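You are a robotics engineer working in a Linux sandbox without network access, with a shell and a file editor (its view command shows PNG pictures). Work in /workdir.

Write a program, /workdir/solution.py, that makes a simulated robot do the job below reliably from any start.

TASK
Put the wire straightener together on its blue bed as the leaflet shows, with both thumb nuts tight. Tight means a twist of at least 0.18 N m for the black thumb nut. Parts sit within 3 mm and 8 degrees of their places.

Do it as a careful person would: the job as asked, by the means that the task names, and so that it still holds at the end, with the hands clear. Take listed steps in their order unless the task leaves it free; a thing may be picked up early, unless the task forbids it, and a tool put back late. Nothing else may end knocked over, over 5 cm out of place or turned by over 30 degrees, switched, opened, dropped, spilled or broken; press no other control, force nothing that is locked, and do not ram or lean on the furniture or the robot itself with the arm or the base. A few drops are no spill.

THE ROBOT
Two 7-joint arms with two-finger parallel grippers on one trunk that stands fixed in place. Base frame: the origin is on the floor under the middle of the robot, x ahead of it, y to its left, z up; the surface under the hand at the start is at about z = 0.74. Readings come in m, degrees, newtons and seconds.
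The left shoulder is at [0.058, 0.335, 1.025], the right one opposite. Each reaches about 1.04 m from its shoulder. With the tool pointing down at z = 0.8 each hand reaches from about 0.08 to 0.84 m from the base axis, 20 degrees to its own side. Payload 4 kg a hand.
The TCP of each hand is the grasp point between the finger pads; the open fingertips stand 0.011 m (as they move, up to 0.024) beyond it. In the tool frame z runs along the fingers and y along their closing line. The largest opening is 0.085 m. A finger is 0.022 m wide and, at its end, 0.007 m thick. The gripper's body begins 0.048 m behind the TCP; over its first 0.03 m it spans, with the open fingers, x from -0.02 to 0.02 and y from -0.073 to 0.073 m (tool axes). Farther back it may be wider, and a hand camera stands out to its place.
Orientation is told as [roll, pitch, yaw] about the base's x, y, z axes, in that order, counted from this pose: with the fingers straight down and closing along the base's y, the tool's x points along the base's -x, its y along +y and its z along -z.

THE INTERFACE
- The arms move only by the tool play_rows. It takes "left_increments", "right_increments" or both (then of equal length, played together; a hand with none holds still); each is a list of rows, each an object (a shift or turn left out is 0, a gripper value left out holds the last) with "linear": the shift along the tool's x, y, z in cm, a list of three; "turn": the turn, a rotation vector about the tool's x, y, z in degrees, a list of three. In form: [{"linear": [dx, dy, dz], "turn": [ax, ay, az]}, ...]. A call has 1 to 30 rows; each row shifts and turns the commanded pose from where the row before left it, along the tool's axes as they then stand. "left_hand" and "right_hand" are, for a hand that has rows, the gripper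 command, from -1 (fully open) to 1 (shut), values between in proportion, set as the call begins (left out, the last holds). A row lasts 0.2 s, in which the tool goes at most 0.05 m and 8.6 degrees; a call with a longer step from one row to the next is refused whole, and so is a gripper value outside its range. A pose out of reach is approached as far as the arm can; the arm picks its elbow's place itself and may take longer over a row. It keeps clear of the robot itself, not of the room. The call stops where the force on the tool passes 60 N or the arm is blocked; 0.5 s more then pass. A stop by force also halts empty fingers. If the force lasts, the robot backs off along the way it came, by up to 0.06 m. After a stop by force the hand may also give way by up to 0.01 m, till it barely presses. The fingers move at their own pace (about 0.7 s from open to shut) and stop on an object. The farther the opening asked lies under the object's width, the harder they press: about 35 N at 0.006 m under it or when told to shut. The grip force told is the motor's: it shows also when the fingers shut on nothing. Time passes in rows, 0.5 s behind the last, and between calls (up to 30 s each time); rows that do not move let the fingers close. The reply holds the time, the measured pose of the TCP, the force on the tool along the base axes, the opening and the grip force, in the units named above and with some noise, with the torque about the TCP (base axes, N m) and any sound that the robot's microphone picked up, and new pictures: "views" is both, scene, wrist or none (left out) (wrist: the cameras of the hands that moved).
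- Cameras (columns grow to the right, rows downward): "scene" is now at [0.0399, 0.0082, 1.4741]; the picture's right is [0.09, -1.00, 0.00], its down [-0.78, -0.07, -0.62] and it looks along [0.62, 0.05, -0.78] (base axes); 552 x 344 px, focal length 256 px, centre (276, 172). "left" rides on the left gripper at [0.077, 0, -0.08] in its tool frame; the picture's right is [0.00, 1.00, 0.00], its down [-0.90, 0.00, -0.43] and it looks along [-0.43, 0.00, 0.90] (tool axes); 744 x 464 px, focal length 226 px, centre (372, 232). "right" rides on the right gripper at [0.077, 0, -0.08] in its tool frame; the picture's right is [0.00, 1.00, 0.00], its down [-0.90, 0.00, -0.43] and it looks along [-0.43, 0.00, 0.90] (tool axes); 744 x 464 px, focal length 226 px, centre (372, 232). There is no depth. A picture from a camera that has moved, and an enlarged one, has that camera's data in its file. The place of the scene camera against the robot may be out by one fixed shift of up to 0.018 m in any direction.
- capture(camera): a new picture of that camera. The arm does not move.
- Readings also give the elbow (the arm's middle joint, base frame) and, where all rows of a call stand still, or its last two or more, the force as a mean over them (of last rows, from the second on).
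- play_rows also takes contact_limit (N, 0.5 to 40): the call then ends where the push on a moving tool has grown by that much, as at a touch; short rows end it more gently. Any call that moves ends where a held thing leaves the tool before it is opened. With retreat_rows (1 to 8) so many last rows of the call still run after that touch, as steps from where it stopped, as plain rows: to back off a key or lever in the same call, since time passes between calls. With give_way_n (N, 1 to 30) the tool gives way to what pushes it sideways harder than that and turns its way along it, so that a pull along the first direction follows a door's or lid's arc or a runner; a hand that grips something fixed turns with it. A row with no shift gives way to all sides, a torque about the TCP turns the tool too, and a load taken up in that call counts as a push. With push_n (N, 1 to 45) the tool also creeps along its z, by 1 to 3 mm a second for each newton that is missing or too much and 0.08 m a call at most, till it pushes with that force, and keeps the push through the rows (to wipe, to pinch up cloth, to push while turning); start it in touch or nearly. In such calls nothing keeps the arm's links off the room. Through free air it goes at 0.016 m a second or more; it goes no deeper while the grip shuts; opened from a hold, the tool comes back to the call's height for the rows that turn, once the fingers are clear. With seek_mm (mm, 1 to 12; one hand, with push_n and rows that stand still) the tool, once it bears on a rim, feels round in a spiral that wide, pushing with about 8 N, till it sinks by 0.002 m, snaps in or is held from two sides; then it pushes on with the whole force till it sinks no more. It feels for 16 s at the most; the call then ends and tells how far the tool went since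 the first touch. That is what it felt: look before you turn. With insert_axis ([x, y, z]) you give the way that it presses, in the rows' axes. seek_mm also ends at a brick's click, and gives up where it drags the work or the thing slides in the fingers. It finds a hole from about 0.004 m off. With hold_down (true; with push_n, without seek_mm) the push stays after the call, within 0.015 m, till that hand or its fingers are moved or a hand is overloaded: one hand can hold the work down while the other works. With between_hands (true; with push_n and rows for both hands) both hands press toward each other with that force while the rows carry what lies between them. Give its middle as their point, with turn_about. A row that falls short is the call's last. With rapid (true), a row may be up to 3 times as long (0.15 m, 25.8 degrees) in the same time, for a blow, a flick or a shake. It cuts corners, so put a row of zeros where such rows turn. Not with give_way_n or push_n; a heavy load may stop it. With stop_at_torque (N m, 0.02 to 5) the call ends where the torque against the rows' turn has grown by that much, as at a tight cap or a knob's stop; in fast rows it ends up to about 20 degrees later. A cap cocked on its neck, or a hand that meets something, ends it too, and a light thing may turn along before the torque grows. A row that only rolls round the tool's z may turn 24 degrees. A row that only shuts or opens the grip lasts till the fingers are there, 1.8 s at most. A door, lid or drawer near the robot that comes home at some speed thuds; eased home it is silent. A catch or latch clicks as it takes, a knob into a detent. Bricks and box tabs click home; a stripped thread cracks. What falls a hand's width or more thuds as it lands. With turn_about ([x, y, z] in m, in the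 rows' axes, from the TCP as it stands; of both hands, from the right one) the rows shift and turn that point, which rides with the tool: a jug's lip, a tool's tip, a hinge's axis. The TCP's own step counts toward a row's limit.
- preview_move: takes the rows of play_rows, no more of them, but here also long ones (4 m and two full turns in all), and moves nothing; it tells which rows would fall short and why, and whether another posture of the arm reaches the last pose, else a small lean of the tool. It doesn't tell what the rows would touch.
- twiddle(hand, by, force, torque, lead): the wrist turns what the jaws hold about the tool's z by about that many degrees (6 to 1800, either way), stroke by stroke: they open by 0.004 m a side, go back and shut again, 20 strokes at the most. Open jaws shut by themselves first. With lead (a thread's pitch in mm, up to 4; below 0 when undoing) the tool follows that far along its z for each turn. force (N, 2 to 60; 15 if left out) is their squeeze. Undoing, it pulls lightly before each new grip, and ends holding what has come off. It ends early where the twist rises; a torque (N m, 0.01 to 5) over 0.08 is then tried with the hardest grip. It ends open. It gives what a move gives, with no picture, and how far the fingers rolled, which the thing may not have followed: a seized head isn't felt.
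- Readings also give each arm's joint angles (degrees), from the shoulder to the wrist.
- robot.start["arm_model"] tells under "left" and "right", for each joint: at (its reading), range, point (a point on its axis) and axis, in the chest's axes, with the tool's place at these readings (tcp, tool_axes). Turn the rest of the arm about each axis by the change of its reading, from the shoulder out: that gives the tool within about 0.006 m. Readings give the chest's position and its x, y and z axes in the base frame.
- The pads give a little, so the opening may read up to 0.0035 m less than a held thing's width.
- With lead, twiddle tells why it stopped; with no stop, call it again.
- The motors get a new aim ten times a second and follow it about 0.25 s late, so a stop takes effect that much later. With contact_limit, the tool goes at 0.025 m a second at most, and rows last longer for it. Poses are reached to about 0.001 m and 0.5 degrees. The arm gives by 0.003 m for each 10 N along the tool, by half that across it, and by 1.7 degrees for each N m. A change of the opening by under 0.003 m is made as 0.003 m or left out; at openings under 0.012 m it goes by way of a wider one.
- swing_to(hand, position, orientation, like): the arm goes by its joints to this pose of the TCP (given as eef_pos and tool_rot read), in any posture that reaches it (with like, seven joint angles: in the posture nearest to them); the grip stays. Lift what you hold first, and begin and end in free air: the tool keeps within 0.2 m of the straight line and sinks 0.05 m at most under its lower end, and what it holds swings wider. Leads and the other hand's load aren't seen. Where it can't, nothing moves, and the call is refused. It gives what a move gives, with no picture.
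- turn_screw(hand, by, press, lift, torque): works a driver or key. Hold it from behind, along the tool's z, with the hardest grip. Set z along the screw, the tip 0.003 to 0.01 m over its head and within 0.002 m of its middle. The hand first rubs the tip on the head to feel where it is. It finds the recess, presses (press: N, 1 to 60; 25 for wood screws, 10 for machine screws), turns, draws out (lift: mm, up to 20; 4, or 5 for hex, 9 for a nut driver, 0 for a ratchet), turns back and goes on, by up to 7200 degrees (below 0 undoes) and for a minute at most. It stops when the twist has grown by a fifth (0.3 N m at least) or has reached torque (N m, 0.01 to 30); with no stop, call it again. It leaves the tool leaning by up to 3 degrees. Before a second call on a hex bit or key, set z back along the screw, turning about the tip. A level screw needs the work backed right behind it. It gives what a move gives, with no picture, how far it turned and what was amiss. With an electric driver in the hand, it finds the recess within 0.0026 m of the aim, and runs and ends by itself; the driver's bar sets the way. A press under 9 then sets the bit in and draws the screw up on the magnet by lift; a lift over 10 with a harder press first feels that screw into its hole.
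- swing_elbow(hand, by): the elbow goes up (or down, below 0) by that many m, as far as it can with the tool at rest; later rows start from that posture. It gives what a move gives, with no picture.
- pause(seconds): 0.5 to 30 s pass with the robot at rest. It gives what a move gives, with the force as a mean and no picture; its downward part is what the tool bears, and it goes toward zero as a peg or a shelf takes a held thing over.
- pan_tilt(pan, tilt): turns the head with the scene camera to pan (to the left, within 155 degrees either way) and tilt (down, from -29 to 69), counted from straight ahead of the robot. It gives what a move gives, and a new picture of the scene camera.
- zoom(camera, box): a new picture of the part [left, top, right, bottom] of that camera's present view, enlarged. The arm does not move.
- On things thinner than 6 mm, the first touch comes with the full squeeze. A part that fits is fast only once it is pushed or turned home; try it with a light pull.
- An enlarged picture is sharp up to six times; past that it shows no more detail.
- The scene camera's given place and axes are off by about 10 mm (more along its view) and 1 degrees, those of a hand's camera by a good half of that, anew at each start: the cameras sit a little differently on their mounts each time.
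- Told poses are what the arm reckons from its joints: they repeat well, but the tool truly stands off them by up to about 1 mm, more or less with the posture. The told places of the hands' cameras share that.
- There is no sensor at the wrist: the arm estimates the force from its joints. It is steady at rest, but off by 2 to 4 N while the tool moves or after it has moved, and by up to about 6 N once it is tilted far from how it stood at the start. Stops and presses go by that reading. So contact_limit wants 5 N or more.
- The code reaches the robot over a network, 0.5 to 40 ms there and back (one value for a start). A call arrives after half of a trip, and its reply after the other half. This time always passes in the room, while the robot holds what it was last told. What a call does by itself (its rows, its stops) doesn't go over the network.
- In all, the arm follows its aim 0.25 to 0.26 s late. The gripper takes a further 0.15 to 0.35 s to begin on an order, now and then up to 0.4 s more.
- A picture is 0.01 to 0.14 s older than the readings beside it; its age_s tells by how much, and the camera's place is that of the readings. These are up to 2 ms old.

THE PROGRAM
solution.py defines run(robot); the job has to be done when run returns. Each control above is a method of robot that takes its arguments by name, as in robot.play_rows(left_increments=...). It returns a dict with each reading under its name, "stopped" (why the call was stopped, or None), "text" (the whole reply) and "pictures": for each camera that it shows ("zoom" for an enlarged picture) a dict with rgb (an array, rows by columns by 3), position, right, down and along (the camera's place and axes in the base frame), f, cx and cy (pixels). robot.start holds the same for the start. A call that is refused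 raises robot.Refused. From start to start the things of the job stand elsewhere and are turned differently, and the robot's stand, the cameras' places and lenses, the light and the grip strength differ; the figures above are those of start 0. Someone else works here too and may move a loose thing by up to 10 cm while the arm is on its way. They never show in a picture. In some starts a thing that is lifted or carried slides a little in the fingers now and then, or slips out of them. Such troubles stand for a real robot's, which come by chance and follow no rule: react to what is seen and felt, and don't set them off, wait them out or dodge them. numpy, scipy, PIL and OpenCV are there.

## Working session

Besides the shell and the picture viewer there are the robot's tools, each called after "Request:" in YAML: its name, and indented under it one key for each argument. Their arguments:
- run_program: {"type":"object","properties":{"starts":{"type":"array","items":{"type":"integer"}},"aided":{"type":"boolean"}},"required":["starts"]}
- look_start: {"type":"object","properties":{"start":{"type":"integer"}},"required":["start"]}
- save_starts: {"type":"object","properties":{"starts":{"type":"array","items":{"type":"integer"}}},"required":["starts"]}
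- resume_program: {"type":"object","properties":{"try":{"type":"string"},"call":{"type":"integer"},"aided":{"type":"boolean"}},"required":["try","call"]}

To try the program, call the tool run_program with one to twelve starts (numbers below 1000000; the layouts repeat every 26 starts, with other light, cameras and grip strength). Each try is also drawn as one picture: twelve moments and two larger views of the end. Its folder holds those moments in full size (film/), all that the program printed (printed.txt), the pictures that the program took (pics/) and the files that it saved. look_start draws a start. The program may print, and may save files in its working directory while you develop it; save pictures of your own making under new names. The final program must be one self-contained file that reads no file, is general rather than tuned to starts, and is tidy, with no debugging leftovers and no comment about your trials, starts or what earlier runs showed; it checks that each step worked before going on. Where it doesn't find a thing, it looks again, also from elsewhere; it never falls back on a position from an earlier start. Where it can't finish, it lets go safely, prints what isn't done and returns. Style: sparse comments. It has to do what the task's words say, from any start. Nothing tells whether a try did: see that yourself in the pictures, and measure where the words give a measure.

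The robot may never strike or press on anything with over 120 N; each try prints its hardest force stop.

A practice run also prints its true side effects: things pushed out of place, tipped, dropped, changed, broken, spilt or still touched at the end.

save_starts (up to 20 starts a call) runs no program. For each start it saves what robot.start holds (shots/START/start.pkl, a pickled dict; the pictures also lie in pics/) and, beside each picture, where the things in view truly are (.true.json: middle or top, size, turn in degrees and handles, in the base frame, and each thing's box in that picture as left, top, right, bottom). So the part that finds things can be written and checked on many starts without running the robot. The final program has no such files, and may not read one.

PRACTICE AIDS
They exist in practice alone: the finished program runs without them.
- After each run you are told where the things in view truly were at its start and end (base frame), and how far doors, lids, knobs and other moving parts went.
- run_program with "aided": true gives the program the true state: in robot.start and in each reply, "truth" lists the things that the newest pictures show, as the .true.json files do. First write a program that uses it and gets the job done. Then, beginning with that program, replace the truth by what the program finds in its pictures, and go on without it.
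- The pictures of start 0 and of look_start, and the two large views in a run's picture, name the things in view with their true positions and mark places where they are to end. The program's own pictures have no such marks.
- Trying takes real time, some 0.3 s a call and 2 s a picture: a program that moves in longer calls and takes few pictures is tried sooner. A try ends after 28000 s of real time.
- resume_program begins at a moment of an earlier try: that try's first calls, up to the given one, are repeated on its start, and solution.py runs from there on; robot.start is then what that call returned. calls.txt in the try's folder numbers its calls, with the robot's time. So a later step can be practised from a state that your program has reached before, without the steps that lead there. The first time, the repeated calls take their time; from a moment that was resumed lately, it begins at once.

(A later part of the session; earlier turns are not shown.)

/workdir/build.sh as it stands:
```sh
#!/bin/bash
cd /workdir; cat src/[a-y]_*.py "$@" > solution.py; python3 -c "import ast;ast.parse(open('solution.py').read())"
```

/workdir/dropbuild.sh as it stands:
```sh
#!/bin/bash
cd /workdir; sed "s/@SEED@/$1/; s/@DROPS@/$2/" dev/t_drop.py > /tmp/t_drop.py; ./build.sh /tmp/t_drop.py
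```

```bash
cd /workdir && cat src/i_job.py; cat dev/t_drop.py
```

```text
# ---------------------------------------------------------------- the job

# Each seat on the bed, in the leaflet's order, and how far above it the part first meets its pin or walls (mm).
Step = collections.namedtuple("Step", "kind place entry")
STEPS = [
    *(Step("block", (-22.6, y, 0), 5) for y in (-25, 25)),
    Step("bar", (-45.2, 0, 0), 10),
    *(Step("spacer", (x, y, 0), 26) for x, y in PINS),
    *(Step("roller", (x, y, 10), 16) for x, y in PINS),
    *(Step("roller", (-16.4, y, 10), 16) for y in (-25, 25)),
    *(Step("guide", (0, y, 0), 9) for y in (-110, 110)),
    Step("plate", (0, 0, POST_TOP), 16),
    *(Step("nut", (x, y, 37.5), 5) for x, y in POSTS),
]
PLATE_TOP, THREAD_PITCH = POST_TOP + 6, 1.0
SNUG, FIRM = 0.3, 0.42  # N m


class Load:
    """A part in the fingers, with its pose in the tool frame."""

    def __init__(self, hold, thing, held):
        self.arm, self.width, self.gap, self.thing, self.held = hold.arm, hold.width, hold.gap, thing, held

    @property
    def present(self):
        return self.arm.holds(self.width)

    def tool_for(self, at):
        return at @ inv(self.held)

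    def measure(self, shot, others):
        """Finds how the part sits between the fingers; tells whether it could be made out.

        One picture says little about a part's depth or a thin part's swing, so these change only on good evidence.
        """
        def moved():
            return np.linalg.norm(thing.centre - apply(expected, thing.shape.middle)) / MM

        thing, axes, expected = self.thing, shot.tool[:3, :3], shot.tool @ self.held
        thing.at, give = expected, 0.2 if self.width < 13 and not thing.tumbled else 3
        score = refine(thing, [shot], (1.5, 0.5, 0.1, 2, give, 2), others, axes=axes)
        if score < 0.6 or moved() > 1.8:
            pinch = apply(shot.tool, EZ * (finger_tip(self.width) - 4) * MM)
            tries = [(score + (0.12 if moved() <= 1.8 else -0.03), thing.at)]
            for sink, swing in itertools.product((0, 2, 4, 7, 10), (0, -8, 8, -18, 18, -30, 30)):
                thing.at = shifted(about(expected, pinch, rot(axes[:, 1] * swing * DEG)), -EZ * sink * MM)
                fit = refine(thing, [shot], (1.5, 0.5, 3, 2, 8, 2), others, axes=axes)
                tries.append((fit - moved() / 100 - turn_between(thing.at, expected) / (300 * DEG), thing.at))
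            log("  SLID?", score, tries[0][0], best_of(tries[1:])[0])
            thing.at = best_of(tries)[1]
            score = agreement(thing, [shot], others)
        log("  in hand", round(score, 2), (thing.centre - apply(expected, thing.shape.middle)) @ axes / MM, rotvec(thing.at @ inv(expected)) @ axes / DEG)
        if score > 0.3:
            self.held = inv(shot.tool) @ thing.at
        return score > 0.3


class Job(Scout):
    def __init__(self, robot):
        super().__init__(robot)
        self.load, self.tight = None, set()

    def missing(self, kind):
        return super().missing(kind) - bool(self.load and self.load.thing.kind == kind)

    def seat(self, step):
        return self.bed.at @ pose(np.array(step.place) * MM)

    def candidates(self, step):
        """The loose parts for a seat: first any that lies on the bed, then those on the seat's side."""
        for attempt in range(3):
            parts = sorted((thing for thing in self.loose if thing.kind == step.kind), key=lambda thing: thing.centre[1])
            if parts:
                rank = sum(other.kind == step.kind and other not in self.seats
                           and self.seat(other)[1, 3] < self.seat(step)[1, 3] for other in STEPS)
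                return sorted(parts, key=lambda thing: (not self.over_bed(thing.centre), abs(parts.index(thing) - rank)))
            if attempt == 1:
                self.loose = []
            if attempt < 2:
                self.search(self.bed.centre, step.kind)
        raise Trouble(f"no {step.kind} is to be found")

    def look_again(self, thing):
        """Finds a part anew that isn't as it was thought to be."""
        if thing in self.loose:
            self.loose.remove(thing)
        self.study(thing.centre, thing.shape.radius)
        self.search(thing.centre, thing.kind)

    def read_hole(self, guide):
        """Looks at a guide's drilled face, to tell which end is its top."""
        shots = []
        while abs(guide.certainty) < 0.2 and len(shots) < 2 and (arm := self.face(guide.centre, 0.18, telling(shots, guide))):
            shots.append(arm.snap(around(guide.centre, 0.04)))
            if not self.refit(guide, shots[-1]):
                return self.look_again(guide)
        guide.certainty = max(guide.certainty, 0.2)

    def take(self, thing, hold):
        """Picks a part up, unless things turn out not to be as thought."""
        arm, way, grip = hold.arm, approach(hold.tool), inv(thing.at) @ hold.tool
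        if not self.go(arm, shifted(hold.tool, -0.05 * way), tolerance=0.02):
            return
        arm.grip(hold.width + 26)
        if not self.refit(thing, arm.snap(around(thing.centre, thing.shape.radius + 0.015))):
            return self.look_again(thing)
        if thing.kind == "guide" and thing.certainty < 0.2:
            return
        tools = thing.at @ symmetries(thing.kind) @ grip
        tool = tools[turn_between(tools, hold.tool).argmin()]
        (gap,), _ = room_for(tool[None], hold.width, self.terrain(thing), 0.5)
        log("  shift", (tool - hold.tool)[:3, 3] / MM, turn_between(tool, hold.tool) / DEG, "gap", gap)
        if not gap or turn_between(tool, hold.tool) > 8 * DEG or arm.strain(tool[None])[0] == np.inf:
            return

        arm.grip(hold.width + 2 * gap)
        fingers = apply(tool, gripper_skin(hold.width)[0])
        above = shifted(tool, -way * np.clip(thing.hull[:, 2].max() - fingers[:, 2].min() + 3 * MM, 5 * MM, 0.04))
        if arm.move(above, 0.01, contact_limit=10):
            arm.move(tool, 0.004, contact_limit=10)
        self.loose.remove(thing)
        miss = (inv(arm.tool) @ tool)[:3, 3]
        if np.linalg.norm(miss) < 2.5 * MM:
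            arm.grip(0)
            log("  shut", miss / MM, arm.opening, hold.width, arm.read("contact_force"), arm.read("grasp_force"))
            if arm.holds(hold.width) and (not self.over_bed(thing.centre) or arm.ease_up(0.025)):
                self.load = Load(hold._replace(gap=gap), thing, shifted(inv(grip), miss * (1, 0, 1)))
                return
            arm.grip(hold.width + 2 * gap)
        log("  MISSED", miss / MM, arm.readings["stopped"])
        arm.move(shifted(tool, -0.05 * way))
        self.look_again(thing)

    def carry(self, at):
        """Brings the held part to a pose; tells whether it got there."""
        load = self.load
        points = apply(load.held, np.vstack([load.thing.shape.hull, load.thing.shape.points]))
        return self.go(load.arm, load.tool_for(at), points) and load.present

    def let_go(self):
        load, self.load = self.load, None
        load.arm.grip(load.width + 2 * load.gap)
        load.arm.move(shifted(load.arm.aim, -0.045 * approach(load.arm.aim)), 0.012)

    def lose(self):
        """Looks for the part that has slipped from the fingers."""
        load, self.load = self.load, None
        log("  LOST", load.arm.tool[:3, 3] / MM)
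        load.arm.grip(30)
        self.search(load.arm.tool[:3, 3], load.thing.kind)

    def free_places(self):
        """Poses on free spots in which the held part can be set down, the best first."""
        load, kind = self.load, self.load.thing.kind
        rests = np.array([at for spot in self.free_spots(kind) for at in lying(kind, UPS[kind], spot)])
        rests = (rests[:, None] @ symmetries(kind)[::2 if kind in ROUND else 1]).reshape(-1, 4, 4)
        lifts = np.repeat([0, 3, 6, 12], len(rests))
        places = np.tile(rests, (4, 1, 1))
        places[:, 2, 3] += lifts * MM
        tools = places @ inv(load.held)
        cost = load.arm.strain(tools) + lifts + (angle(tools[:, :3, 2], -EZ) / (30 * DEG)) ** 2
        cost += 0.2 * turn_between(tools, load.arm.tool) + 3 * np.linalg.norm((tools - load.arm.tool)[:, :3, 3], axis=1)
        some = np.isfinite(cost)
        cost[some] += np.minimum(room_for(tools[some], load.width, self.terrain())[1], 50)
        return places[cost.argsort()]

    def set_down(self, at=None):
        """Puts the held part down on the board or the table, and looks how it came to lie."""
        load, arm, thing = self.load, self.load.arm, self.load.thing
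        for attempt in range(4):
            if not load.present:
                return self.lose()
            if attempt or at is None:
                at = self.free_places()[attempt]
            if self.carry(shifted(at, 0.012 * EZ)):
                load.measure(arm.snap(around(at[:3, 3], thing.shape.radius + 0.02)), self.things)
                if room_for(load.tool_for(at)[None], load.width, self.terrain(), -1)[0][0]:
                    break
        arm.move(shifted(load.tool_for(at), -0.5 * MM * EZ), 0.002, contact_limit=6)
        log("  down", (arm.tool @ load.held - at)[:3, 3] / MM, arm.readings["stopped"] and arm.readings["stopped"][:30])
        self.let_go()
        thing.at, thing.tumbled = at, False
        self.loose.append(thing)
        if not self.refit(thing, arm.snap(around(thing.centre, thing.shape.radius + 0.02))):
            self.look_again(thing)

    def track_bed(self, shot, others):
        """Finds the bed's place as this picture shows it; gives False if it is plainly gone from there."""
        datum = self.datums[shot.arm]
        bed, others = Thing("bed", datum), [*self.fitted, *others]
        in_sight = len(shot.outline(bed, others)[0]) > 100
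        score = refine(bed, [shot], (1, 1, 0.05, 0.02, 0.02, 0.3), others, FINE)
        log("  bed", round(score, 2), (bed.at - datum)[:3, 3] / MM, len(shot.outline(bed, others)[0]))
        self.move_bed(bed.at if score > 0.35 else datum)
        return score > 0.25 or not in_sight

    def lower(self, goal, entry):
        """Lets the held part down to a tool pose, feeling for the way in if it catches; tells whether it's in."""
        def short():
            return (arm.tool - goal)[2, 3] / MM

        arm = self.load.arm
        arm.move(shifted(goal, EZ * (entry + 3) * MM))
        arm.move(shifted(goal, -EZ * (3 if self.load.thing.kind == "nut" else 1) * MM), 0.003, contact_limit=8)
        log("  short", (arm.tool - goal)[:3, 3] / MM, arm.read("contact_force"), "gap", self.load.gap, arm.readings["stopped"] and arm.readings["stopped"][20:60])
        if 2.5 < short() < entry + 4 and self.load.present:
            arm.play([{}] * 3, push_n=10, seek_mm=2.5, insert_axis=(-arm.tool[2, :3]).tolist())
            log("  SEEK", (arm.tool - goal)[:3, 3] / MM, arm.read("contact_force"), arm.readings["stopped"] and arm.readings["stopped"][20:60])
        return short() < max(2.5, entry - 10)

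    def insert(self, step, move):
        """Brings the held part to its seat and checks it there."""
        load, arm, thing = self.load, self.load.arm, self.load.thing
        play = 1.4 * MM * (step.kind == "block")  # a block goes in behind its stop and is then pushed up to it
        place = shifted(inv(self.bed.at) @ move.at, -EX * play)
        entry = step.entry + step.place[2] - (apply(place, thing.shape.middle) - thing.shape.middle)[2] / MM
        for _ in range(3):
            arrived = self.carry(shifted(self.bed.at @ place, EZ * (entry + 5) * MM))
            shot = arrived and arm.snap(around(self.seat(step)[:3, 3] + EZ * step.entry * MM, thing.shape.radius + 0.03))
            if not load.present and np.linalg.norm((arm.tool - move.put.tool)[:2, 3]) < 0.015:
                log("  LOST at seat")
                return self.release(step)
            if not arrived:
                return self.set_down()
            measured = load.measure(shot, self.things)
            if not self.track_bed(shot, [thing]):
                self.set_down()
                return self.survey()
            goal = load.tool_for(self.bed.at @ place)
            (gap,), _ = room_for(goal[None], load.width, self.terrain(), -0.5)
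            if not (measured and gap and arm.strain(goal[None])[0] < np.inf):
                log("  NO ROOM", measured, gap)
                return self.set_down()
            load.gap = gap
            if self.lower(goal, entry):
                if play and load.present:
                    arm.move(shifted(arm.aim, self.bed.at[:3, 0] * 1.5 * play))
                return self.release(step)
            log("  BLOCKED")
            if not (load.present and arm.ease_up(0.012)):
                return self.release(step)
        self.set_down()
        self.review()

    def release(self, step):
        arm = self.load.arm
        self.let_go()
        if not self.seated(step, arm):
            self.search(self.seat(step)[:3, 3], step.kind)
            self.review()

    def is_home(self, step, off):
        """Whether a part that is off its seat by this pose counts as fitted. A block must leave room for the bar."""
        x, y, z = off[:3, 3] / MM
        in_the_way = step.kind == "block" and STEPS[2] not in self.seats and x < -1.2
        return np.hypot(x, y) < 2.2 and z < 1.5 + 2.5 * (step.kind == "nut") and angle(off[:3, 2], EZ) < 5 * DEG and not in_the_way

    def seated(self, step, arm):
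        """Looks whether a part sits the right way round on its seat, from up to three sides, and takes note of it."""
        thing, shots, found = Thing(step.kind, self.seat(step)), [], 0
        self.seats.pop(step, None)
        while arm and len(shots) < 3:
            shots.append(arm.snap(around(thing.centre, thing.shape.radius + 0.03)))
            self.track_bed(shots[-1], [thing])
            trials = [Thing(step.kind, self.seat(step)) for _ in range(2)]
            EdgeMap(shots[-1], thing.centre, 0.7 * MM, 8 * MM).slide(trials[1], self.things)
            slack = (1, 1, 1.5 if step.kind == "nut" else 0.3, 1, 1, 2)
            score, trial = best_of((refine(t, shots[-1:], slack, self.things, (1.2, 0.7, 0.4)), t) for t in trials)
            off = inv(self.seat(step)) @ trial.at
            if score > 0.55 and self.is_home(step, off):
                found, thing.at = found + 1, trial.at
                thing.certainty += evidence(trial, shots[-1:], self.things)
            log("  seated", step.kind, round(score, 2), round(thing.certainty, 2), off[:3, 3] / MM, rotvec(off) / DEG)
            if found and abs(thing.certainty) > 0.15:
                break
            arm = len(shots) < 3 and self.face(thing.centre, 0.18, telling(shots, thing))
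        if thing.certainty > (0.15 if found < 2 else -0.15):
            self.seats[step] = thing
        return step in self.seats

    def review(self):
        """Checks the fitted parts that nothing covers or holds; gives the steps that have come undone."""
        undone = []
        for index, step in enumerate(STEPS[:-3]):
            if step in self.seats:
                centre, later = self.seats[step].centre, [self.seats[s] for s in STEPS[index + 1:] if s in self.seats]
                if not any(other.hides(centre[None], centre + EZ)[0] for other in later + self.loose):
                    arm = self.face(centre, 0.2, telling([], self.seats[step]))
                    if arm and not self.seated(step, arm):
                        undone.append(step)
        log("  REVIEW", [step.kind for step in undone])
        return undone

    def choose(self, step, whim):
        """The next part to move and its move. A part of another kind that lies on the bed is cleared away first."""
        strays = [thing for thing in self.loose if thing.kind != step.kind and self.over_bed(thing.centre)]
        for thing in strays or self.candidates(step):
            if thing.kind == "guide" and thing.certainty < 0.2:
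                self.read_hole(thing)
                if thing not in self.loose:
                    return None, None
            if thing.hull[:, 2].min() < self.board.at[2, 3] - 5 * MM and (wide := self.overlook(thing.centre)):
                self.map_cloth(wide)
            spots = self.free_spots(thing.kind)
            goal = resting(thing.kind, self.bed.at[:3, :3], spots[0]) if strays else self.seat(step)
            move = plan(self.arms, thing, goal, self.terrain(thing), spots, whim)
            log(thing.kind, step.place, "t", self.arms[0].readings["time"], "at", thing.centre / MM // 1, move.pick.arm.name, "cost", move.cost, move.final, "lean", angle(move.pick.tool[:3, 2], -EZ) // DEG, angle(move.put.tool[:3, 2], -EZ) // DEG)
            if move.cost < np.inf:
                return thing, move._replace(final=move.final and not strays)
            if self.over_bed(thing.centre):
                break
        return thing, None

    def advance(self, step, whim):
        """Makes one move toward getting a part onto its seat."""
        for nut, stud in itertools.product(self.loose, STEPS[-2:]):
            if nut.kind == "nut" and stud not in self.seats and self.is_home(stud, inv(self.seat(stud)) @ nut.at):
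                self.seats[stud] = nut  # its thread has caught, so it can't be lifted
                return self.loose.remove(nut)
        thing, move = self.choose(step, whim)
        if move:
            self.take(thing, move.pick)
        elif thing:
            self.jostle(thing, whim)
            self.look_again(thing)
        if self.load and move.final:
            self.insert(step, move)
        elif self.load:
            self.set_down(move.at)

    def jostle(self, thing, whim):
        """Pushes a part that no grip can get at a little way."""
        chance = np.random.default_rng(round(100 * whim))
        cost, arm, stroke = min(pushes(self.arms, thing, self.terrain(thing)), default=(np.inf, None, None),
                                key=lambda push: push[0] + whim * chance.random())
        log("  JOSTLE", cost, arm and arm.name, arm and stroke[0, :3, 3] / MM, arm and stroke[-1, :3, 3] / MM)
        if cost < np.inf and self.go(arm, shifted(stroke[0], 0.04 * EZ)):
            arm.grip(0)
            arm.move(stroke[0], 0.004, contact_limit=12)
            if arm.is_at(stroke[0], 5 * MM):
                arm.move(stroke[-1], 0.004, contact_limit=12)
            log("  pushed", arm.tool[:3, 3] / MM, arm.readings["stopped"])
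            arm.move(shifted(arm.aim, 0.04 * EZ))

    def nut_height(self, step, arm):
        """Measures from the side how far a nut stands above the plate (mm); gives None if it isn't on its stud."""
        nut, shots = self.seats.pop(step), []
        while arm:
            shots.append(arm.snap(around(nut.centre, 0.05)))
            self.track_bed(shots[-1], [nut])
            trials = [Thing("nut", self.bed.at @ pose(np.array([*step.place[:2], PLATE_TOP + z]) * MM)) for z in range(10)]
            slack = (0.15, 0.15, 1, 0.3, 0.3, 1)
            score, trial = best_of((refine(t, shots[-1:], slack, self.things, (1, 0.6, 0.4)), t) for t in trials)
            log("  nut height", score, (inv(self.bed.at) @ trial.at)[2, 3] / MM - PLATE_TOP)
            if score > 0.45:
                self.seats[step] = trial
                return (inv(self.bed.at) @ trial.at)[2, 3] / MM - PLATE_TOP
            arm = len(shots) < 4 and self.face(nut.centre, 0.18, afresh(shots, nut.centre))
        return None

    def tighten(self, step):
        """Screws a nut down till it turns no more and is seen to sit on the plate."""
        def tools():
            stud = apply(self.bed.at, np.array([*step.place[:2], 0]) * MM)
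            spot = (*stud[:2], self.seats[step].at[2, 3] + (7 + finger_tip(26)) * MM)
            return np.array([pose(spot, aimed(rot(EY * -lean * DEG) @ -EZ, spin * DEG))
                             for lean in (0, 3, 6) for spin in range(0, 360, 10)])

        costs = np.array([arm.strain(tools()) + (arm.posture(tools())[2] / (90 * DEG)) ** 2 for arm in self.arms])
        costs += (angle(tools()[:, :3, 2], -EZ) / DEG) ** 2
        side, choice = np.unravel_index(costs.argmin(), costs.shape)
        arm, firm = self.arms[side], False
        log("tighten", arm.name, costs.min(), arm.readings["time"])
        for _ in range(7):
            self.go(arm, shifted(tools()[choice], 0.02 * EZ))
            arm.grip(40)
            height = self.nut_height(step, arm)
            if height is None:
                return
            if firm and height < 1.5:
                return self.tight.add(step)
            if not self.go(arm, shifted(tools()[choice], 0.02 * EZ)):
                return
            if not arm.move(tools()[choice], 0.004, contact_limit=10):
                log("  NOT THERE", (arm.tool - tools()[choice])[:3, 3] / MM)
            elif firm:  # it has bound before reaching the plate
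                log("  UNDO")
                arm.call("twiddle", hand=arm.name, by=-360, lead=-THREAD_PITCH, force=40)
                firm = False
            else:
                reply = arm.call("twiddle", hand=arm.name, by=1800, lead=THREAD_PITCH, torque=SNUG)
                log("  twiddle", reply["stopped"], reply["fingers rolled"], reply["strokes"], (arm.tool - tools()[choice])[:3, 3] / MM, arm.read("contact_force"), arm.roll / DEG, reply.get("heard"), reply["time"])
                firm = "twist" in (reply["stopped"] or "") or height < 0.5
                if firm:
                    reply = arm.call("twiddle", hand=arm.name, by=300, torque=FIRM)
                    log("  firm", reply["stopped"], reply["fingers rolled"], reply["strokes"], reply.get("heard"), reply["time"])
            arm.grip(40)
            arm.move(shifted(arm.aim, 0.02 * EZ))

    def pending(self, steps):
        return [step for step in steps if step not in self.seats or step.kind == "nut" and step not in self.tight]

    def assemble(self):
        self.survey()
        log("survey", self.arms[0].readings["time"], self.lacking())
        attempts = collections.Counter()
        for stage in (STEPS[:-3], STEPS):
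            while steps := self.pending(stage) or self.review():
                step = steps[0]
                attempts[step] += 1
                if attempts[step] > 20:
                    raise Trouble(f"a {step.kind} could not be fitted")
                if step in self.seats:
                    self.tighten(step)
                else:
                    self.advance(step, 0.7 * max(attempts[step] - 3, 0))

    def withdraw(self):
        if self.load:
            self.set_down()
        for arm in self.arms:
            self.park(arm)


def run(robot):
    job = Job(robot)
    try:
        job.assemble()
    except (Trouble, robot.Refused) as trouble:
        print("Stopped:", trouble)
        print("Not fitted:", ", ".join(step.kind for step in STEPS if step not in job.seats) or "none")
        print("Nuts not tight:", len(POSTS) - len(job.tight))
    job.withdraw()
    log("END", job.arms[0].readings["time"])


import pickle
SEED, DROPS = @SEED@, @DROPS@
def pack(shot):
    return dict(rgb=shot.rgb, told=shot.told, f=shot.f, principal=shot.principal, hand=shot.arm.name, opening=shot.opening_then,
                mount=shot.arm.mount, bracket=shot.arm.bracket, truth=shot.truth)
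_snap = Arm.snap
def snap2(self, points=None):
    shot = _snap(self, points)
    self.readings["snaps"] = self.readings.get("snaps", 0) + 1
    if self.readings["snaps"] == (450 if DROPS else 300):
        raise Trouble("too many pictures")
    shot.truth, shot.opening_then = self.readings.get("truth"), self.opening
    return shot
Arm.snap = snap2
def thing_data(t):
    return (t.kind, t.at, t.tumbled, t.certainty)


_measure = Load.measure
def measure2(self, shot, others):
    JOB.dump("hand", shots=[pack(shot)], held=self.held, width=self.width, thing=thing_data(self.thing))
    return _measure(self, shot, others)
Load.measure = measure2


class Dropper(Job):
    def survey(self):
        super().survey()
        np.savez_compressed("ground.npz", ground=self.ground, datums=[self.datums[a] for a in self.arms], mounts=[a.mount for a in self.arms])
    count = 0
    def state(self):
        return dict(bed=self.bed.at, board=self.board.at, loose=[thing_data(t) for t in self.loose], seats=[(STEPS.index(s), thing_data(t)) for s, t in self.seats.items()])
    def dump(self, tag, **data):
        self.count += 1
        pickle.dump(dict(self.state(), **data), open(f"d{self.count:03d}_{tag}.pk", "wb"))
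        log("  dump", self.count, tag)
    def recognise(self, shots, spot, kinds, tumbled=False):
        out = super().recognise(shots, spot, kinds, tumbled)
        if tumbled:
            self.dump("study", shots=[pack(s) for s in shots], spot=spot, kinds=kinds)
        return out
    def spots(self, shot):
        out = super().spots(shot)
        if not hasattr(shot, "dumped"):
            shot.dumped = True
            self.dump("spots", shots=[pack(shot)], found=out)
        return out
    def jostle(self, thing, whim):
        self.dump("jostle", thing=self.loose.index(thing), readings={k: v for k, v in self.arms[0].readings.items() if k != "pictures"})
        return super().jostle(thing, whim)
    def insert(self, step, move):
        index = STEPS.index(step)
        if index in DROPS and index not in self.dropped:
            self.dropped.add(index)
            load, arm, rng = self.load, self.load.arm, self.rng
            points = apply(load.held, np.vstack([load.thing.shape.hull, load.thing.shape.points]))
            hover = load.tool_for(shifted(move.at, EZ * (step.entry + 5) * MM))
            mode = rng.choice(["hover", "route", "anywhere"], p=(0.25, 0.45, 0.3))
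            if mode == "hover":
                hover = shifted(hover, np.r_[rng.normal(0, 1.5, 2), 0] * MM)
            elif mode == "anywhere":
                hover = shifted(hover, np.r_[(apply(self.bed.at, rng.uniform(-1, 1, 3) * (0.055, 0.11, 0)) - move.at[:3, 3])[:2], 0.02])
            for other in self.arms:
                if other is not arm:
                    self.park(other)
            self.parked.discard(arm)
            poses = arm.route(hover, self.skyline(), points)
            over = [k for k, p in enumerate(poses) if self.over_bed((p @ load.held)[:3, 3], 0.012)] or [len(poses) - 1]
            k = rng.choice(over) if mode == "route" else len(poses) - 1
            if arm.follow(poses[:k + 1]) and load.present:
                log("  FAKE DROP", mode, (inv(self.bed.at) @ arm.tool @ load.held)[:3, 3] / MM)
                arm.grip(load.width + 6)
                arm.grip(0)
                if load.present:
                    log("  still held")
                if not load.present and mode != "hover" and k < len(poses) - 1:
                    return self.lose()
        return super().insert(step, move)
    def tighten(self, step):
        self.tight.add(step) if DROPS else super().tighten(step)


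def run(robot):
    global JOB
    JOB = job = Dropper(robot)
    job.dropped, job.rng = set(), np.random.default_rng([SEED, int(1e4 * robot.start["left_eef_pos"][0])])
    try:
        job.assemble()
    except Trouble as trouble:
        print("Stopped:", trouble)
    job.withdraw()
    log("END", job.arms[0].readings["time"], job.arms[0].readings["snaps"], "pending", len(job.pending(STEPS)))
```

```bash
cd /workdir && cp -r src /tmp/src_v5 && ./dropbuild.sh 1 "()"
```

```text
(no output)
```

Request:
run_program:
  starts: [1,8,10]
  aided: true

```text
start 1: the program ran to its end; ended at 1262 s after 434 calls; force stops 0; side effects: none; picture: runs/029_start1/film.png
truly, at the start (base frame, m): slide block middle [0.611, 0.094, 0.771], turned -63.0 degrees; white wire guide middle [0.558, -0.101, 0.773], turned -145.0 degrees; slide block middle [0.629, 0.325, 0.771], turned -90.0 degrees; white wire guide middle [0.63, -0.286, 0.773], turned 39.0 degrees; brass spacer middle [0.858, -0.019, 0.763], turned 91.0 degrees; brass spacer middle [0.732, 0.452, 0.763], turned 44.0 degrees; brass spacer middle [0.772, 0.453, 0.763], turned 9.0 degrees; grooved roller middle [0.799, 0.223, 0.765], turned -9.0 degrees; grooved roller middle [0.679, 0.232, 0.765], turned 15.0 degrees; grooved roller middle [0.714, 0.311, 0.765], turned -72.0 degrees; grooved roller middle [0.741, 0.38, 0.765], turned 122.0 degrees; grooved roller middle [0.66, 0.465, 0.765], turned 175.0 degrees; red setting bar middle [0.7, -0.13, 0.771], turned -90.0 degrees; yellow keeper plate middle [0.8, -0.23, 0.773], turned -90.0 degrees; black thumb nut middle [0.735, -0.232, 0.766], turned -65.0 degrees; black thumb nut middle [0.672, -0.273, 0.766], turned 129.0 degrees
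truly, at the end (base frame, m): slide block middle [0.682, 0.035, 0.788], turned -90.0 degrees; white wire guide middle [0.705, 0.17, 0.79], turned -90.0 degrees; slide block middle [0.682, 0.085, 0.788], turned -90.0 degrees; white wire guide middle [0.705, -0.05, 0.79], turned 90.0 degrees; grooved roller middle [0.722, 0.01, 0.792], turned 32.0 degrees; grooved roller middle [0.689, 0.034, 0.792], turned -15.0 degrees; grooved roller middle [0.722, 0.06, 0.792], turned 138.0 degrees; grooved roller middle [0.689, 0.084, 0.792], turned 120.0 degrees; grooved roller middle [0.722, 0.11, 0.792], turned 112.0 degrees; red setting bar middle [0.659, 0.06, 0.788], turned -90.0 degrees; yellow keeper plate middle [0.705, 0.061, 0.804], turned -90.0 degrees; black thumb nut middle [0.722, 0.141, 0.815], turned -150.0 degrees; black thumb nut middle [0.688, -0.021, 0.815], turned 94.0 degrees; green cloth middle [0.692, -0.562, 0.759], its own corners [[0.79, -0.643, 0.741], [0.701, -0.503, 0.744], [0.735, -0.471, 0.758], [0.56, -0.664, 0.741]], 31% lying open

start 8: the program ran to its end; ended at 1560 s after 521 calls; force stops 0; side effects: none; picture: runs/029_start8/film.png
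truly, at the start (base frame, m): 
truly, at the end (base frame, m): slide block middle [0.631, -0.015, 0.788], turned -90.0 degrees; white wire guide middle [0.655, -0.15, 0.79], turned -90.0 degrees; slide block middle [0.632, -0.065, 0.788], turned -89.0 degrees; white wire guide middle [0.655, 0.07, 0.79], turned -90.0 degrees; brass spacer middle [0.672, 0.01, 0.78], turned 113.0 degrees; grooved roller middle [0.672, -0.04, 0.792], turned -56.0 degrees; grooved roller middle [0.672, 0.01, 0.792], turned -41.0 degrees; grooved roller middle [0.637, -0.015, 0.792], turned -62.0 degrees; red setting bar middle [0.61, -0.039, 0.788], turned -90.0 degrees; yellow keeper plate middle [0.656, -0.039, 0.804], turned -90.0 degrees; black thumb nut middle [0.638, -0.121, 0.815], turned 14.0 degrees; black thumb nut middle [0.672, 0.041, 0.815], turned -6.0 degrees; green cloth middle [0.642, -0.662, 0.759], its own corners [[0.74, -0.743, 0.741], [0.651, -0.603, 0.744], [0.683, -0.567, 0.753], [0.51, -0.764, 0.741]], 31% lying open

start 10: the program ran to its end; ended at 1394 s after 462 calls; force stops 0; side effects: none; picture: runs/029_start10/film.png
truly, at the start (base frame, m): slide block middle [0.613, 0.014, 0.771], turned -108.0 degrees; white wire guide middle [0.52, 0.019, 0.746], turned 152.0 degrees; slide block middle [0.629, 0.325, 0.771], turned -90.0 degrees; white wire guide middle [0.554, -0.024, 0.773], turned -45.0 degrees; brass spacer middle [0.685, 0.217, 0.763], turned -131.0 degrees; brass spacer middle [0.787, 0.287, 0.763], turned 7.0 degrees; brass spacer middle [0.835, 0.452, 0.763], turned 129.0 degrees; grooved roller middle [0.844, 0.102, 0.765], turned 47.0 degrees; grooved roller middle [0.743, 0.301, 0.765], turned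 84.0 degrees; grooved roller middle [0.746, 0.354, 0.765], turned 165.0 degrees; grooved roller middle [0.665, 0.381, 0.765], turned 163.0 degrees; grooved roller middle [0.666, 0.432, 0.765], turned 95.0 degrees; red setting bar middle [0.723, -0.12, 0.771], turned 81.0 degrees; yellow keeper plate middle [0.8, -0.23, 0.773], turned -90.0 degrees; black thumb nut middle [0.696, -0.426, 0.748], turned 141.0 degrees; black thumb nut middle [0.697, -0.258, 0.766], turned 25.0 degrees
truly, at the end (base frame, m): slide block middle [0.682, 0.036, 0.788], turned -90.0 degrees; white wire guide middle [0.705, 0.171, 0.79], turned -90.0 degrees; slide block middle [0.682, 0.085, 0.788], turned -90.0 degrees; white wire guide middle [0.705, -0.05, 0.79], turned -90.0 degrees; brass spacer middle [0.722, 0.111, 0.78], turned 67.0 degrees; grooved roller middle [0.689, 0.036, 0.792], turned -155.0 degrees; grooved roller middle [0.689, 0.085, 0.792], turned -90.0 degrees; red setting bar middle [0.659, 0.06, 0.788], turned 90.0 degrees; yellow keeper plate middle [0.705, 0.06, 0.804], turned -90.0 degrees; black thumb nut middle [0.722, 0.141, 0.815], turned -108.0 degrees; black thumb nut middle [0.688, -0.021, 0.815], turned 117.0 degrees; green cloth middle [0.693, -0.562, 0.759], its own corners [[0.791, -0.642, 0.741], [0.701, -0.503, 0.744], [0.731, -0.476, 0.761], [0.561, -0.664, 0.741]], 31% lying open
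```

View /workdir/runs/029_start8/film.png

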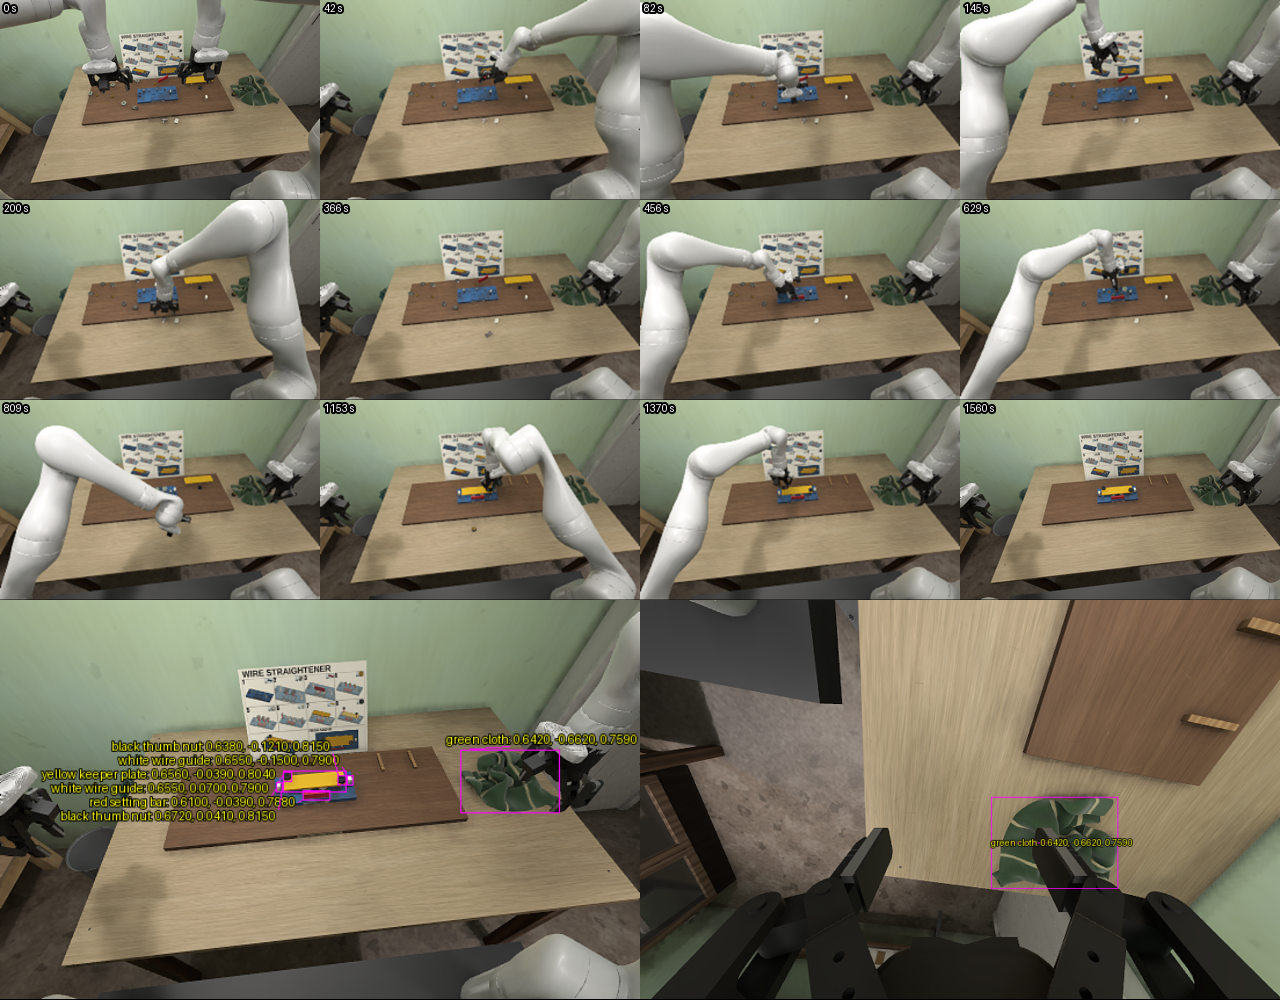

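```bash
cd /workdir; cat dev/lg.sh; for s in 1 8 10; do echo == $s; cat runs/029_start$s/printed.txt | tail -5; grep -v -E "dump|  bed|in hand|refit|  shift|  shut|  spot" runs/029_start$s/log.txt | cut -c1-170 | grep -v -E "^  (seated|short)" ; done
```

```text
#!/bin/bash
grep -vE "^  (dump|bed|shift|in hand|short|shut)|^refit|  spot " $1/log.txt | cut -c1-${2:-130}
== 1
cal right [706.15, 60.59, 775.3] [3.62, -1.61, 11.83]
cal left [704.54, 59.68, 775.41] [3.69, 2.72, -5.03]
survey 164.1 []
block (-22.6, -25, 0) t 164.1 at [609.0, 93.0, 770.0] left cost 0.83 True lean 0.0 0.0
block (-22.6, 25, 0) t 201.3 at [628.0, 324.0, 770.0] left cost 0.83 True lean 0.0 0.0
bar (-45.2, 0, 0) t 222.5 at [699.0, -132.0, 770.0] right cost 0.64 True lean 9.0 9.0
  SEEK [-0.65, -1.76, -0.66] [-0.9, -1.1, 0.4] ght hand): it sank and bears again, or i
spacer (17, -50, 0) t 258.2 at [857.0, -20.0, 762.0] right cost 4.2 True lean 30.0 30.0
  SLID? 0.42 0.54 0.61
  SEEK [-0.26, -1.18, 0.84] [-0.5, -1.6, 1.4] ght hand): it sank and bears again, or i
spacer (17, 0, 0) t 287.4 at [731.0, 451.0, 762.0] left cost 1.5 True lean 0.0 0.0
spacer (17, 50, 0) t 320.8 at [771.0, 452.0, 762.0] left cost 1.46 True lean 0.0 0.0
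  SLID? 0.39 0.51 0.86
  SEEK [-1.52, 0.23, -1.14] [-0.2, 0.7, 0.4] ft hand): it sank and bears again, or is
roller (17, -50, 10) t 354.7 at [798.0, 222.0, 764.0] left cost 0.9 True lean 10.0 10.0
  SEEK [-0.63, 0.6, -0.2] [-0.8, 0.9, -1.1] ft hand): it sank and bears again, or is
roller (17, 0, 10) t 389.1 at [713.0, 310.0, 764.0] left cost 0.77 True lean 0.0 0.0
roller (17, 50, 10) t 418.3 at [659.0, 464.0, 765.0] left cost 0.22 True lean 0.0 0.0
roller (-16.4, -25, 10) t 448.9 at [678.0, 231.0, 764.0] left cost 0.22 True lean 0.0 0.0
  blank [673.0, 224.0, 764.0]
roller (-16.4, -25, 10) t 467.4 at [586.0, 222.0, 764.0] left cost 0.23 True lean 0.0 0.0
roller (-16.4, 25, 10) t 493.9 at [740.0, 379.0, 765.0] left cost 1.0 True lean 0.0 0.0
guide (0, -110, 0) t 527.0 at [630.0, -286.0, 772.0] right cost 0.25 True lean 0.0 0.0
  SLID? 0.56 0.68 0.61
  SEEK [-1.68, -1.18, -0.43] [-2.3, -0.7, 3.0] ght hand): it sank and bears again, or i
  study 2 [705.0, -50.0, 794.0] guide 0.66 guide 0.72 0.93
  REVIEW []
guide (0, -110, 0) t 608.0 at [705.0, -49.0, 789.0] right cost 0.54 True lean 0.0 0.0
guide (0, 110, 0) t 635.1 at [557.0, -102.0, 772.0] left cost 0.05 True lean 0.0 0.0
  REVIEW []
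plate (0, 0, 26.5) t 702.5 at [800.0, -230.0, 773.0] right cost 4.96 True lean 10.0 10.0
nut (-17, -81, 37.5) t 729.8 at [673.0, -273.0, 766.0] right cost 0.38 True lean 0.0 0.0
  SEEK [-1.14, -1.26, 0.31] [-3.0, 2.0, 2.4] ght hand): it sank and bears again, or i
tighten right 0.41 759.7
  nut height 0.85 6.19
  twiddle None 880.0 6 [-0.75, -0.76, -2.99] [-0.6, 0.3, 0.7] -151.5 None 829.5
  nut height 0.89 3.91
  twiddle None 890.0 6 [-0.78, -0.92, -1.51] [-1.6, 1.0, 1.4] -161.2 None 904.8
  nut height 0.86 1.39
  twiddle the twist at the wrist rose to the torque asked for 415.0 5 [-0.78, -0.46, 0.01] [-0.8, -0.8, -0.1] 1.2 None 958.7
  firm the twist at the wrist rose to the torque asked for 1.0 2 None 971.0
  nut height 0.88 0.25
nut (17, 81, 37.5) t 975.5 at [734.0, -234.0, 765.0] right cost 1.66 True lean 19.0 20.0
tighten left 0.0 1002.1
  GO left None [1.73, 1.88, -1.53] 0.35 [13.1, 64.9, -11.0, 31.6, 10.1, 84.2, 0.9]
  nut height 0.86 5.81
  twiddle None 880.0 6 [0.56, 0.27, -2.18] [-0.1, 0.6, -0.6] 155.6 None 1081.5
  nut height 0.84 3.29
  twiddle None 880.0 6 [0.39, 0.42, -1.37] [-1.6, 0.3, -0.5] 155.6 None 1156.1
  nut height 0.84 0.8
  twiddle the twist at the wrist rose to the torque asked for 405.0 5 [0.11, 0.81, -0.48] [0.4, 0.9, -1.0] 11.3 None 1208.8
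  firm the twist at the wrist rose to the torque asked for 11.0 2 None 1221.3
  nut height 0.86 -0.29
  REVIEW []
END 1262.5 119 pending 0
== 8
cal right [655.44, -40.7, 774.96] [-1.55, 6.36, -0.13]
cal left [655.25, -39.74, 775.37] [-3.38, -4.81, -8.19]
survey 173.3 []
block (-22.6, -25, 0) t 181.7 at [473.0, -65.0, 752.0] right cost 2.23 True lean 0.0 0.0
  study 2 [473.0, -66.0, 747.0] block 0.29 block 0.66 111.11
block (-22.6, -25, 0) t 244.2 at [467.0, -65.0, 747.0] right cost 16.56 False lean 21.0 0.0
  down [-0.36, 0.08, -0.33] None
block (-22.6, -25, 0) t 301.5 at [417.0, 11.0, 749.0] left cost 10.41 False lean 38.0 51.0
  down [0.44, 0.63, -0.78] None
block (-22.6, -25, 0) t 356.0 at [385.0, -76.0, 752.0] right cost 1.56 True lean 0.0 0.0
block (-22.6, 25, 0) t 387.4 at [566.0, 100.0, 770.0] left cost 0.84 True lean 0.0 0.0
bar (-45.2, 0, 0) t 415.2 at [786.0, -94.0, 770.0] left cost 2.14 True lean 29.0 30.0
  SEEK [-0.14, 0.32, 0.62] [-1.5, 1.0, 0.3] ft hand): it sank and bears again, or is
spacer (17, -50, 0) t 458.2 at [755.0, -34.0, 762.0] right cost 1.88 True lean 10.0 10.0
  GO right None [0.61, -0.91, -3.82] 0.36 [16.8, 71.7, -31.7, 26.6, 30.7, 75.5, -2.4]
spacer (17, 0, 0) t 492.7 at [676.0, 245.0, 762.0] left cost 1.57 True lean 0.0 0.0
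  GO left stopped in row 15 (left hand): the held thing left the tool; the commanded pose is now the measured one [-0.28, 56.58, 15.96] 3.39 [30.2, 63.3, 10.7, 37.1, -9.5
  LOST [669.3, 15.8, 848.5]
spacer (17, 0, 0) t 526.5 at [704.0, 70.0, 780.0] left cost 1.57 True lean 0.0 0.0
spacer (17, 50, 0) t 555.5 at [695.0, 344.0, 762.0] left cost 0.8 True lean 0.0 0.0
roller (17, -50, 10) t 583.3 at [797.0, 83.0, 764.0] left cost 1.59 True lean 20.0 20.0
roller (17, 0, 10) t 609.1 at [775.0, 249.0, 764.0] left cost 0.91 True lean 10.0 10.0
roller (17, 50, 10) t 634.7 at [714.0, 387.0, 764.0] left cost 0.21 True lean 0.0 0.0
roller (-16.4, -25, 10) t 660.7 at [606.0, 167.0, 764.0] left cost 0.31 True lean 0.0 0.0
roller (-16.4, 25, 10) t 685.1 at [794.0, 321.0, 764.0] left cost 1.71 True lean 9.0 10.0
  GO left stopped in row 6 (left hand): the held thing left the tool; the commanded pose is now the measured one [130.3, 279.99, -12.38] 34.86 [-4.4, 62.4, -21.3, 48.6, 1
  LOST [765.1, 265.6, 820.6]
roller (-16.4, 25, 10) t 706.9 at [781.0, 296.0, 764.0] left cost 1.71 True lean 10.0 10.0
guide (0, -110, 0) t 731.6 at [585.0, -334.0, 772.0] right cost 0.05 True lean 0.0 0.0
guide (0, 110, 0) t 783.2 at [460.0, -131.0, 745.0] left cost 11.67 False lean 29.0 60.0
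  down [0.36, -0.36, 0.61] None
guide (0, 110, 0) t 837.6 at [420.0, -1.0, 754.0] left cost 0.05 True lean 0.0 0.0
  REVIEW []
plate (0, 0, 26.5) t 890.4 at [749.0, -332.0, 774.0] right cost 0.28 True lean 0.0 0.0
nut (-17, -81, 37.5) t 931.8 at [611.0, -532.0, 747.0] right cost 29.01 False lean 0.0 0.0
  down [0.28, 0.03, 1.47] stopped in row 7 (right hand):
nut (-17, -81, 37.5) t 965.4 at [679.0, -324.0, 765.0] right cost 0.19 True lean 0.0 0.0
  SEEK [-1.17, 1.69, -0.4] [-2.8, 2.2, 7.5] None
tighten right 0.0 1005.4
  nut height 0.83 6.27
  twiddle None 910.0 6 [-0.53, 0.18, -1.91] [1.6, -0.7, 2.5] -163.6 None 1077.2
  nut height 0.81 3.81
  twiddle None 910.0 6 [-0.1, -0.1, -2.06] [0.1, -0.2, 1.0] -161.0 None 1152.6
  nut height 0.83 1.17
  twiddle the twist at the wrist rose to the torque asked for 343.0 4 [-0.46, 0.4, -0.01] [0.7, 0.4, 0.9] -116.9 None 1196.7
  firm the twist at the wrist rose to the torque asked for 1.0 2 None 1208.8
  nut height 0.82 0.37
nut (17, 81, 37.5) t 1222.6 at [424.0, -1.0, 747.0] right cost 16.95 False lean 51.0 39.0
  down [0.25, -0.46, 1.73] None
nut (17, 81, 37.5) t 1262.7 at [429.0, -86.0, 752.0] left cost 6.5 True lean 59.0 29.0
  GO left None [1.83, 0.12, 1.37] 0.21 [84.0, 63.3, 12.6, 78.4, 48.8, 70.5, -137.1]
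tighten left 0.0 1297.3
  nut height 0.79 5.17
  twiddle None 890.0 6 [0.48, 0.05, -2.24] [1.1, -0.3, 0.2] 162.4 None 1369.9
  nut height 0.78 2.54
  twiddle None 880.0 6 [0.21, -0.02, -2.91] [1.0, 0.6, 0.6] 154.6 None 1444.7
  nut height 0.8 0.18
  twiddle the twist at the wrist rose to the torque asked for 422.0 6 [0.96, 0.16, -0.15] [0.7, 1.0, 0.3] 20.5 None 1506.4
  firm the twist at the wrist rose to the torque asked for 1.0 2 None 1518.5
  nut height 0.83 -0.87
  REVIEW []
END 1560.2 137 pending 0
== 10
cal right [704.47, 59.79, 775.04] [1.97, 1.83, 5.85]
cal left [705.27, 60.67, 773.76] [0.12, -2.83, -13.32]
survey 169.1 []
block (-22.6, -25, 0) t 169.1 at [613.0, 14.0, 769.0] left cost 0.82 True lean 0.0 0.0
block (-22.6, 25, 0) t 209.7 at [628.0, 326.0, 769.0] left cost 0.82 True lean 0.0 0.0
bar (-45.2, 0, 0) t 231.1 at [723.0, -120.0, 769.0] right cost 0.65 True lean 10.0 10.0
  SEEK [-0.71, -0.15, 2.51] [1.7, 0.7, 0.7] ght hand): it sank and bears again, or i
  BLOCKED
spacer (17, -50, 0) t 274.7 at [685.0, 217.0, 761.0] left cost 1.74 True lean 9.0 10.0
spacer (17, 0, 0) t 302.9 at [787.0, 287.0, 761.0] left cost 1.62 True lean 10.0 10.0
spacer (17, 50, 0) t 325.9 at [834.0, 453.0, 762.0] left cost 3.1 True lean 20.0 19.0
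roller (17, -50, 10) t 351.1 at [844.0, 102.0, 764.0] left cost 1.8 True lean 20.0 19.0
roller (17, 0, 10) t 376.7 at [745.0, 355.0, 763.0] left cost 0.91 True lean 9.0 9.0
roller (17, 50, 10) t 407.8 at [665.0, 433.0, 763.0] left cost 0.25 True lean 0.0 0.0
roller (-16.4, -25, 10) t 444.8 at [742.0, 302.0, 764.0] left cost 0.2 True lean 0.0 0.0
roller (-16.4, 25, 10) t 473.5 at [664.0, 382.0, 764.0] left cost 1.25 True lean 0.0 0.0
guide (0, -110, 0) t 513.8 at [553.0, -24.0, 771.0] right cost 0.3 True lean 0.0 0.0
  SLID? 0.52 0.64 0.77
  SEEK [2.03, 0.05, 1.68] [0.4, -1.1, 0.7] ght hand): it sank and bears again, or i
guide (0, 110, 0) t 561.2 at [519.0, 19.0, 744.0] right cost 8.8 False lean 51.0 39.0
  down [-0.28, -0.34, 0.12] None
guide (0, 110, 0) t 603.8 at [435.0, -10.0, 753.0] left cost 0.05 True lean 0.0 0.0
  SLID? 0.59 0.71 0.79
  REVIEW []
plate (0, 0, 26.5) t 672.4 at [797.0, -231.0, 773.0] right cost 4.6 True lean 10.0 10.0
nut (-17, -81, 37.5) t 705.4 at [693.0, -427.0, 746.0] right cost 24.45 False lean 0.0 0.0
  down [-0.35, -0.26, 1.26] None
nut (-17, -81, 37.5) t 741.9 at [697.0, -258.0, 765.0] right cost 0.39 True lean 0.0 0.0
  GO right stopped in row 4 (right hand): the held thing left the tool; the commanded pose is now the measured one [12.7, -196.67, -28.62] 94.05 [10.2, 56.8, 1.2, 56.6, -
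  LOST [692.3, -221.8, 820.6]
nut (-17, -81, 37.5) t 767.1 at [694.0, -255.0, 764.0] right cost 0.39 True lean 0.0 0.0
tighten right 0.29 795.1
  nut height 0.79 6.11
  twiddle None 880.0 6 [0.52, 0.02, -1.15] [-0.5, -1.4, -0.7] -151.9 None 863.8
  nut height 0.84 3.7
  twiddle None 890.0 6 [0.69, 0.46, -2.34] [-0.7, -1.3, -0.6] -160.1 None 937.6
  nut height 0.82 1.25
  twiddle the twist at the wrist rose to the torque asked for 414.0 5 [0.92, 0.46, -1.69] [-0.9, -1.1, 1.1] -7.8 None 990.4
  firm None 300.0 5 None 1024.4
  nut height 0.8 0.14
nut (17, 81, 37.5) t 1039.6 at [457.0, -1.0, 746.0] left cost 16.46 False lean 50.0 39.0
  down [-0.29, 0.56, 1.15] None
nut (17, 81, 37.5) t 1086.3 at [467.0, -80.0, 751.0] left cost 6.35 True lean 59.0 29.0
tighten left 0.0 1117.4
  nut height 0.84 5.76
  twiddle None 880.0 6 [0.34, 0.3, -2.26] [0.4, -1.5, 2.1] 155.4 None 1189.7
  nut height 0.84 3.32
  twiddle None 880.0 6 [0.3, 0.09, -1.71] [0.3, -1.1, 2.2] 155.8 None 1263.4
  nut height 0.84 0.82
  twiddle the twist at the wrist rose to the torque asked for 405.0 5 [-0.13, -0.0, -1.62] [0.0, -0.4, 2.8] 12.2 None 1316.6
  firm None 300.0 3 None 1343.3
  nut height 0.87 -0.11
  REVIEW []
END 1393.7 119 pending 0
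```

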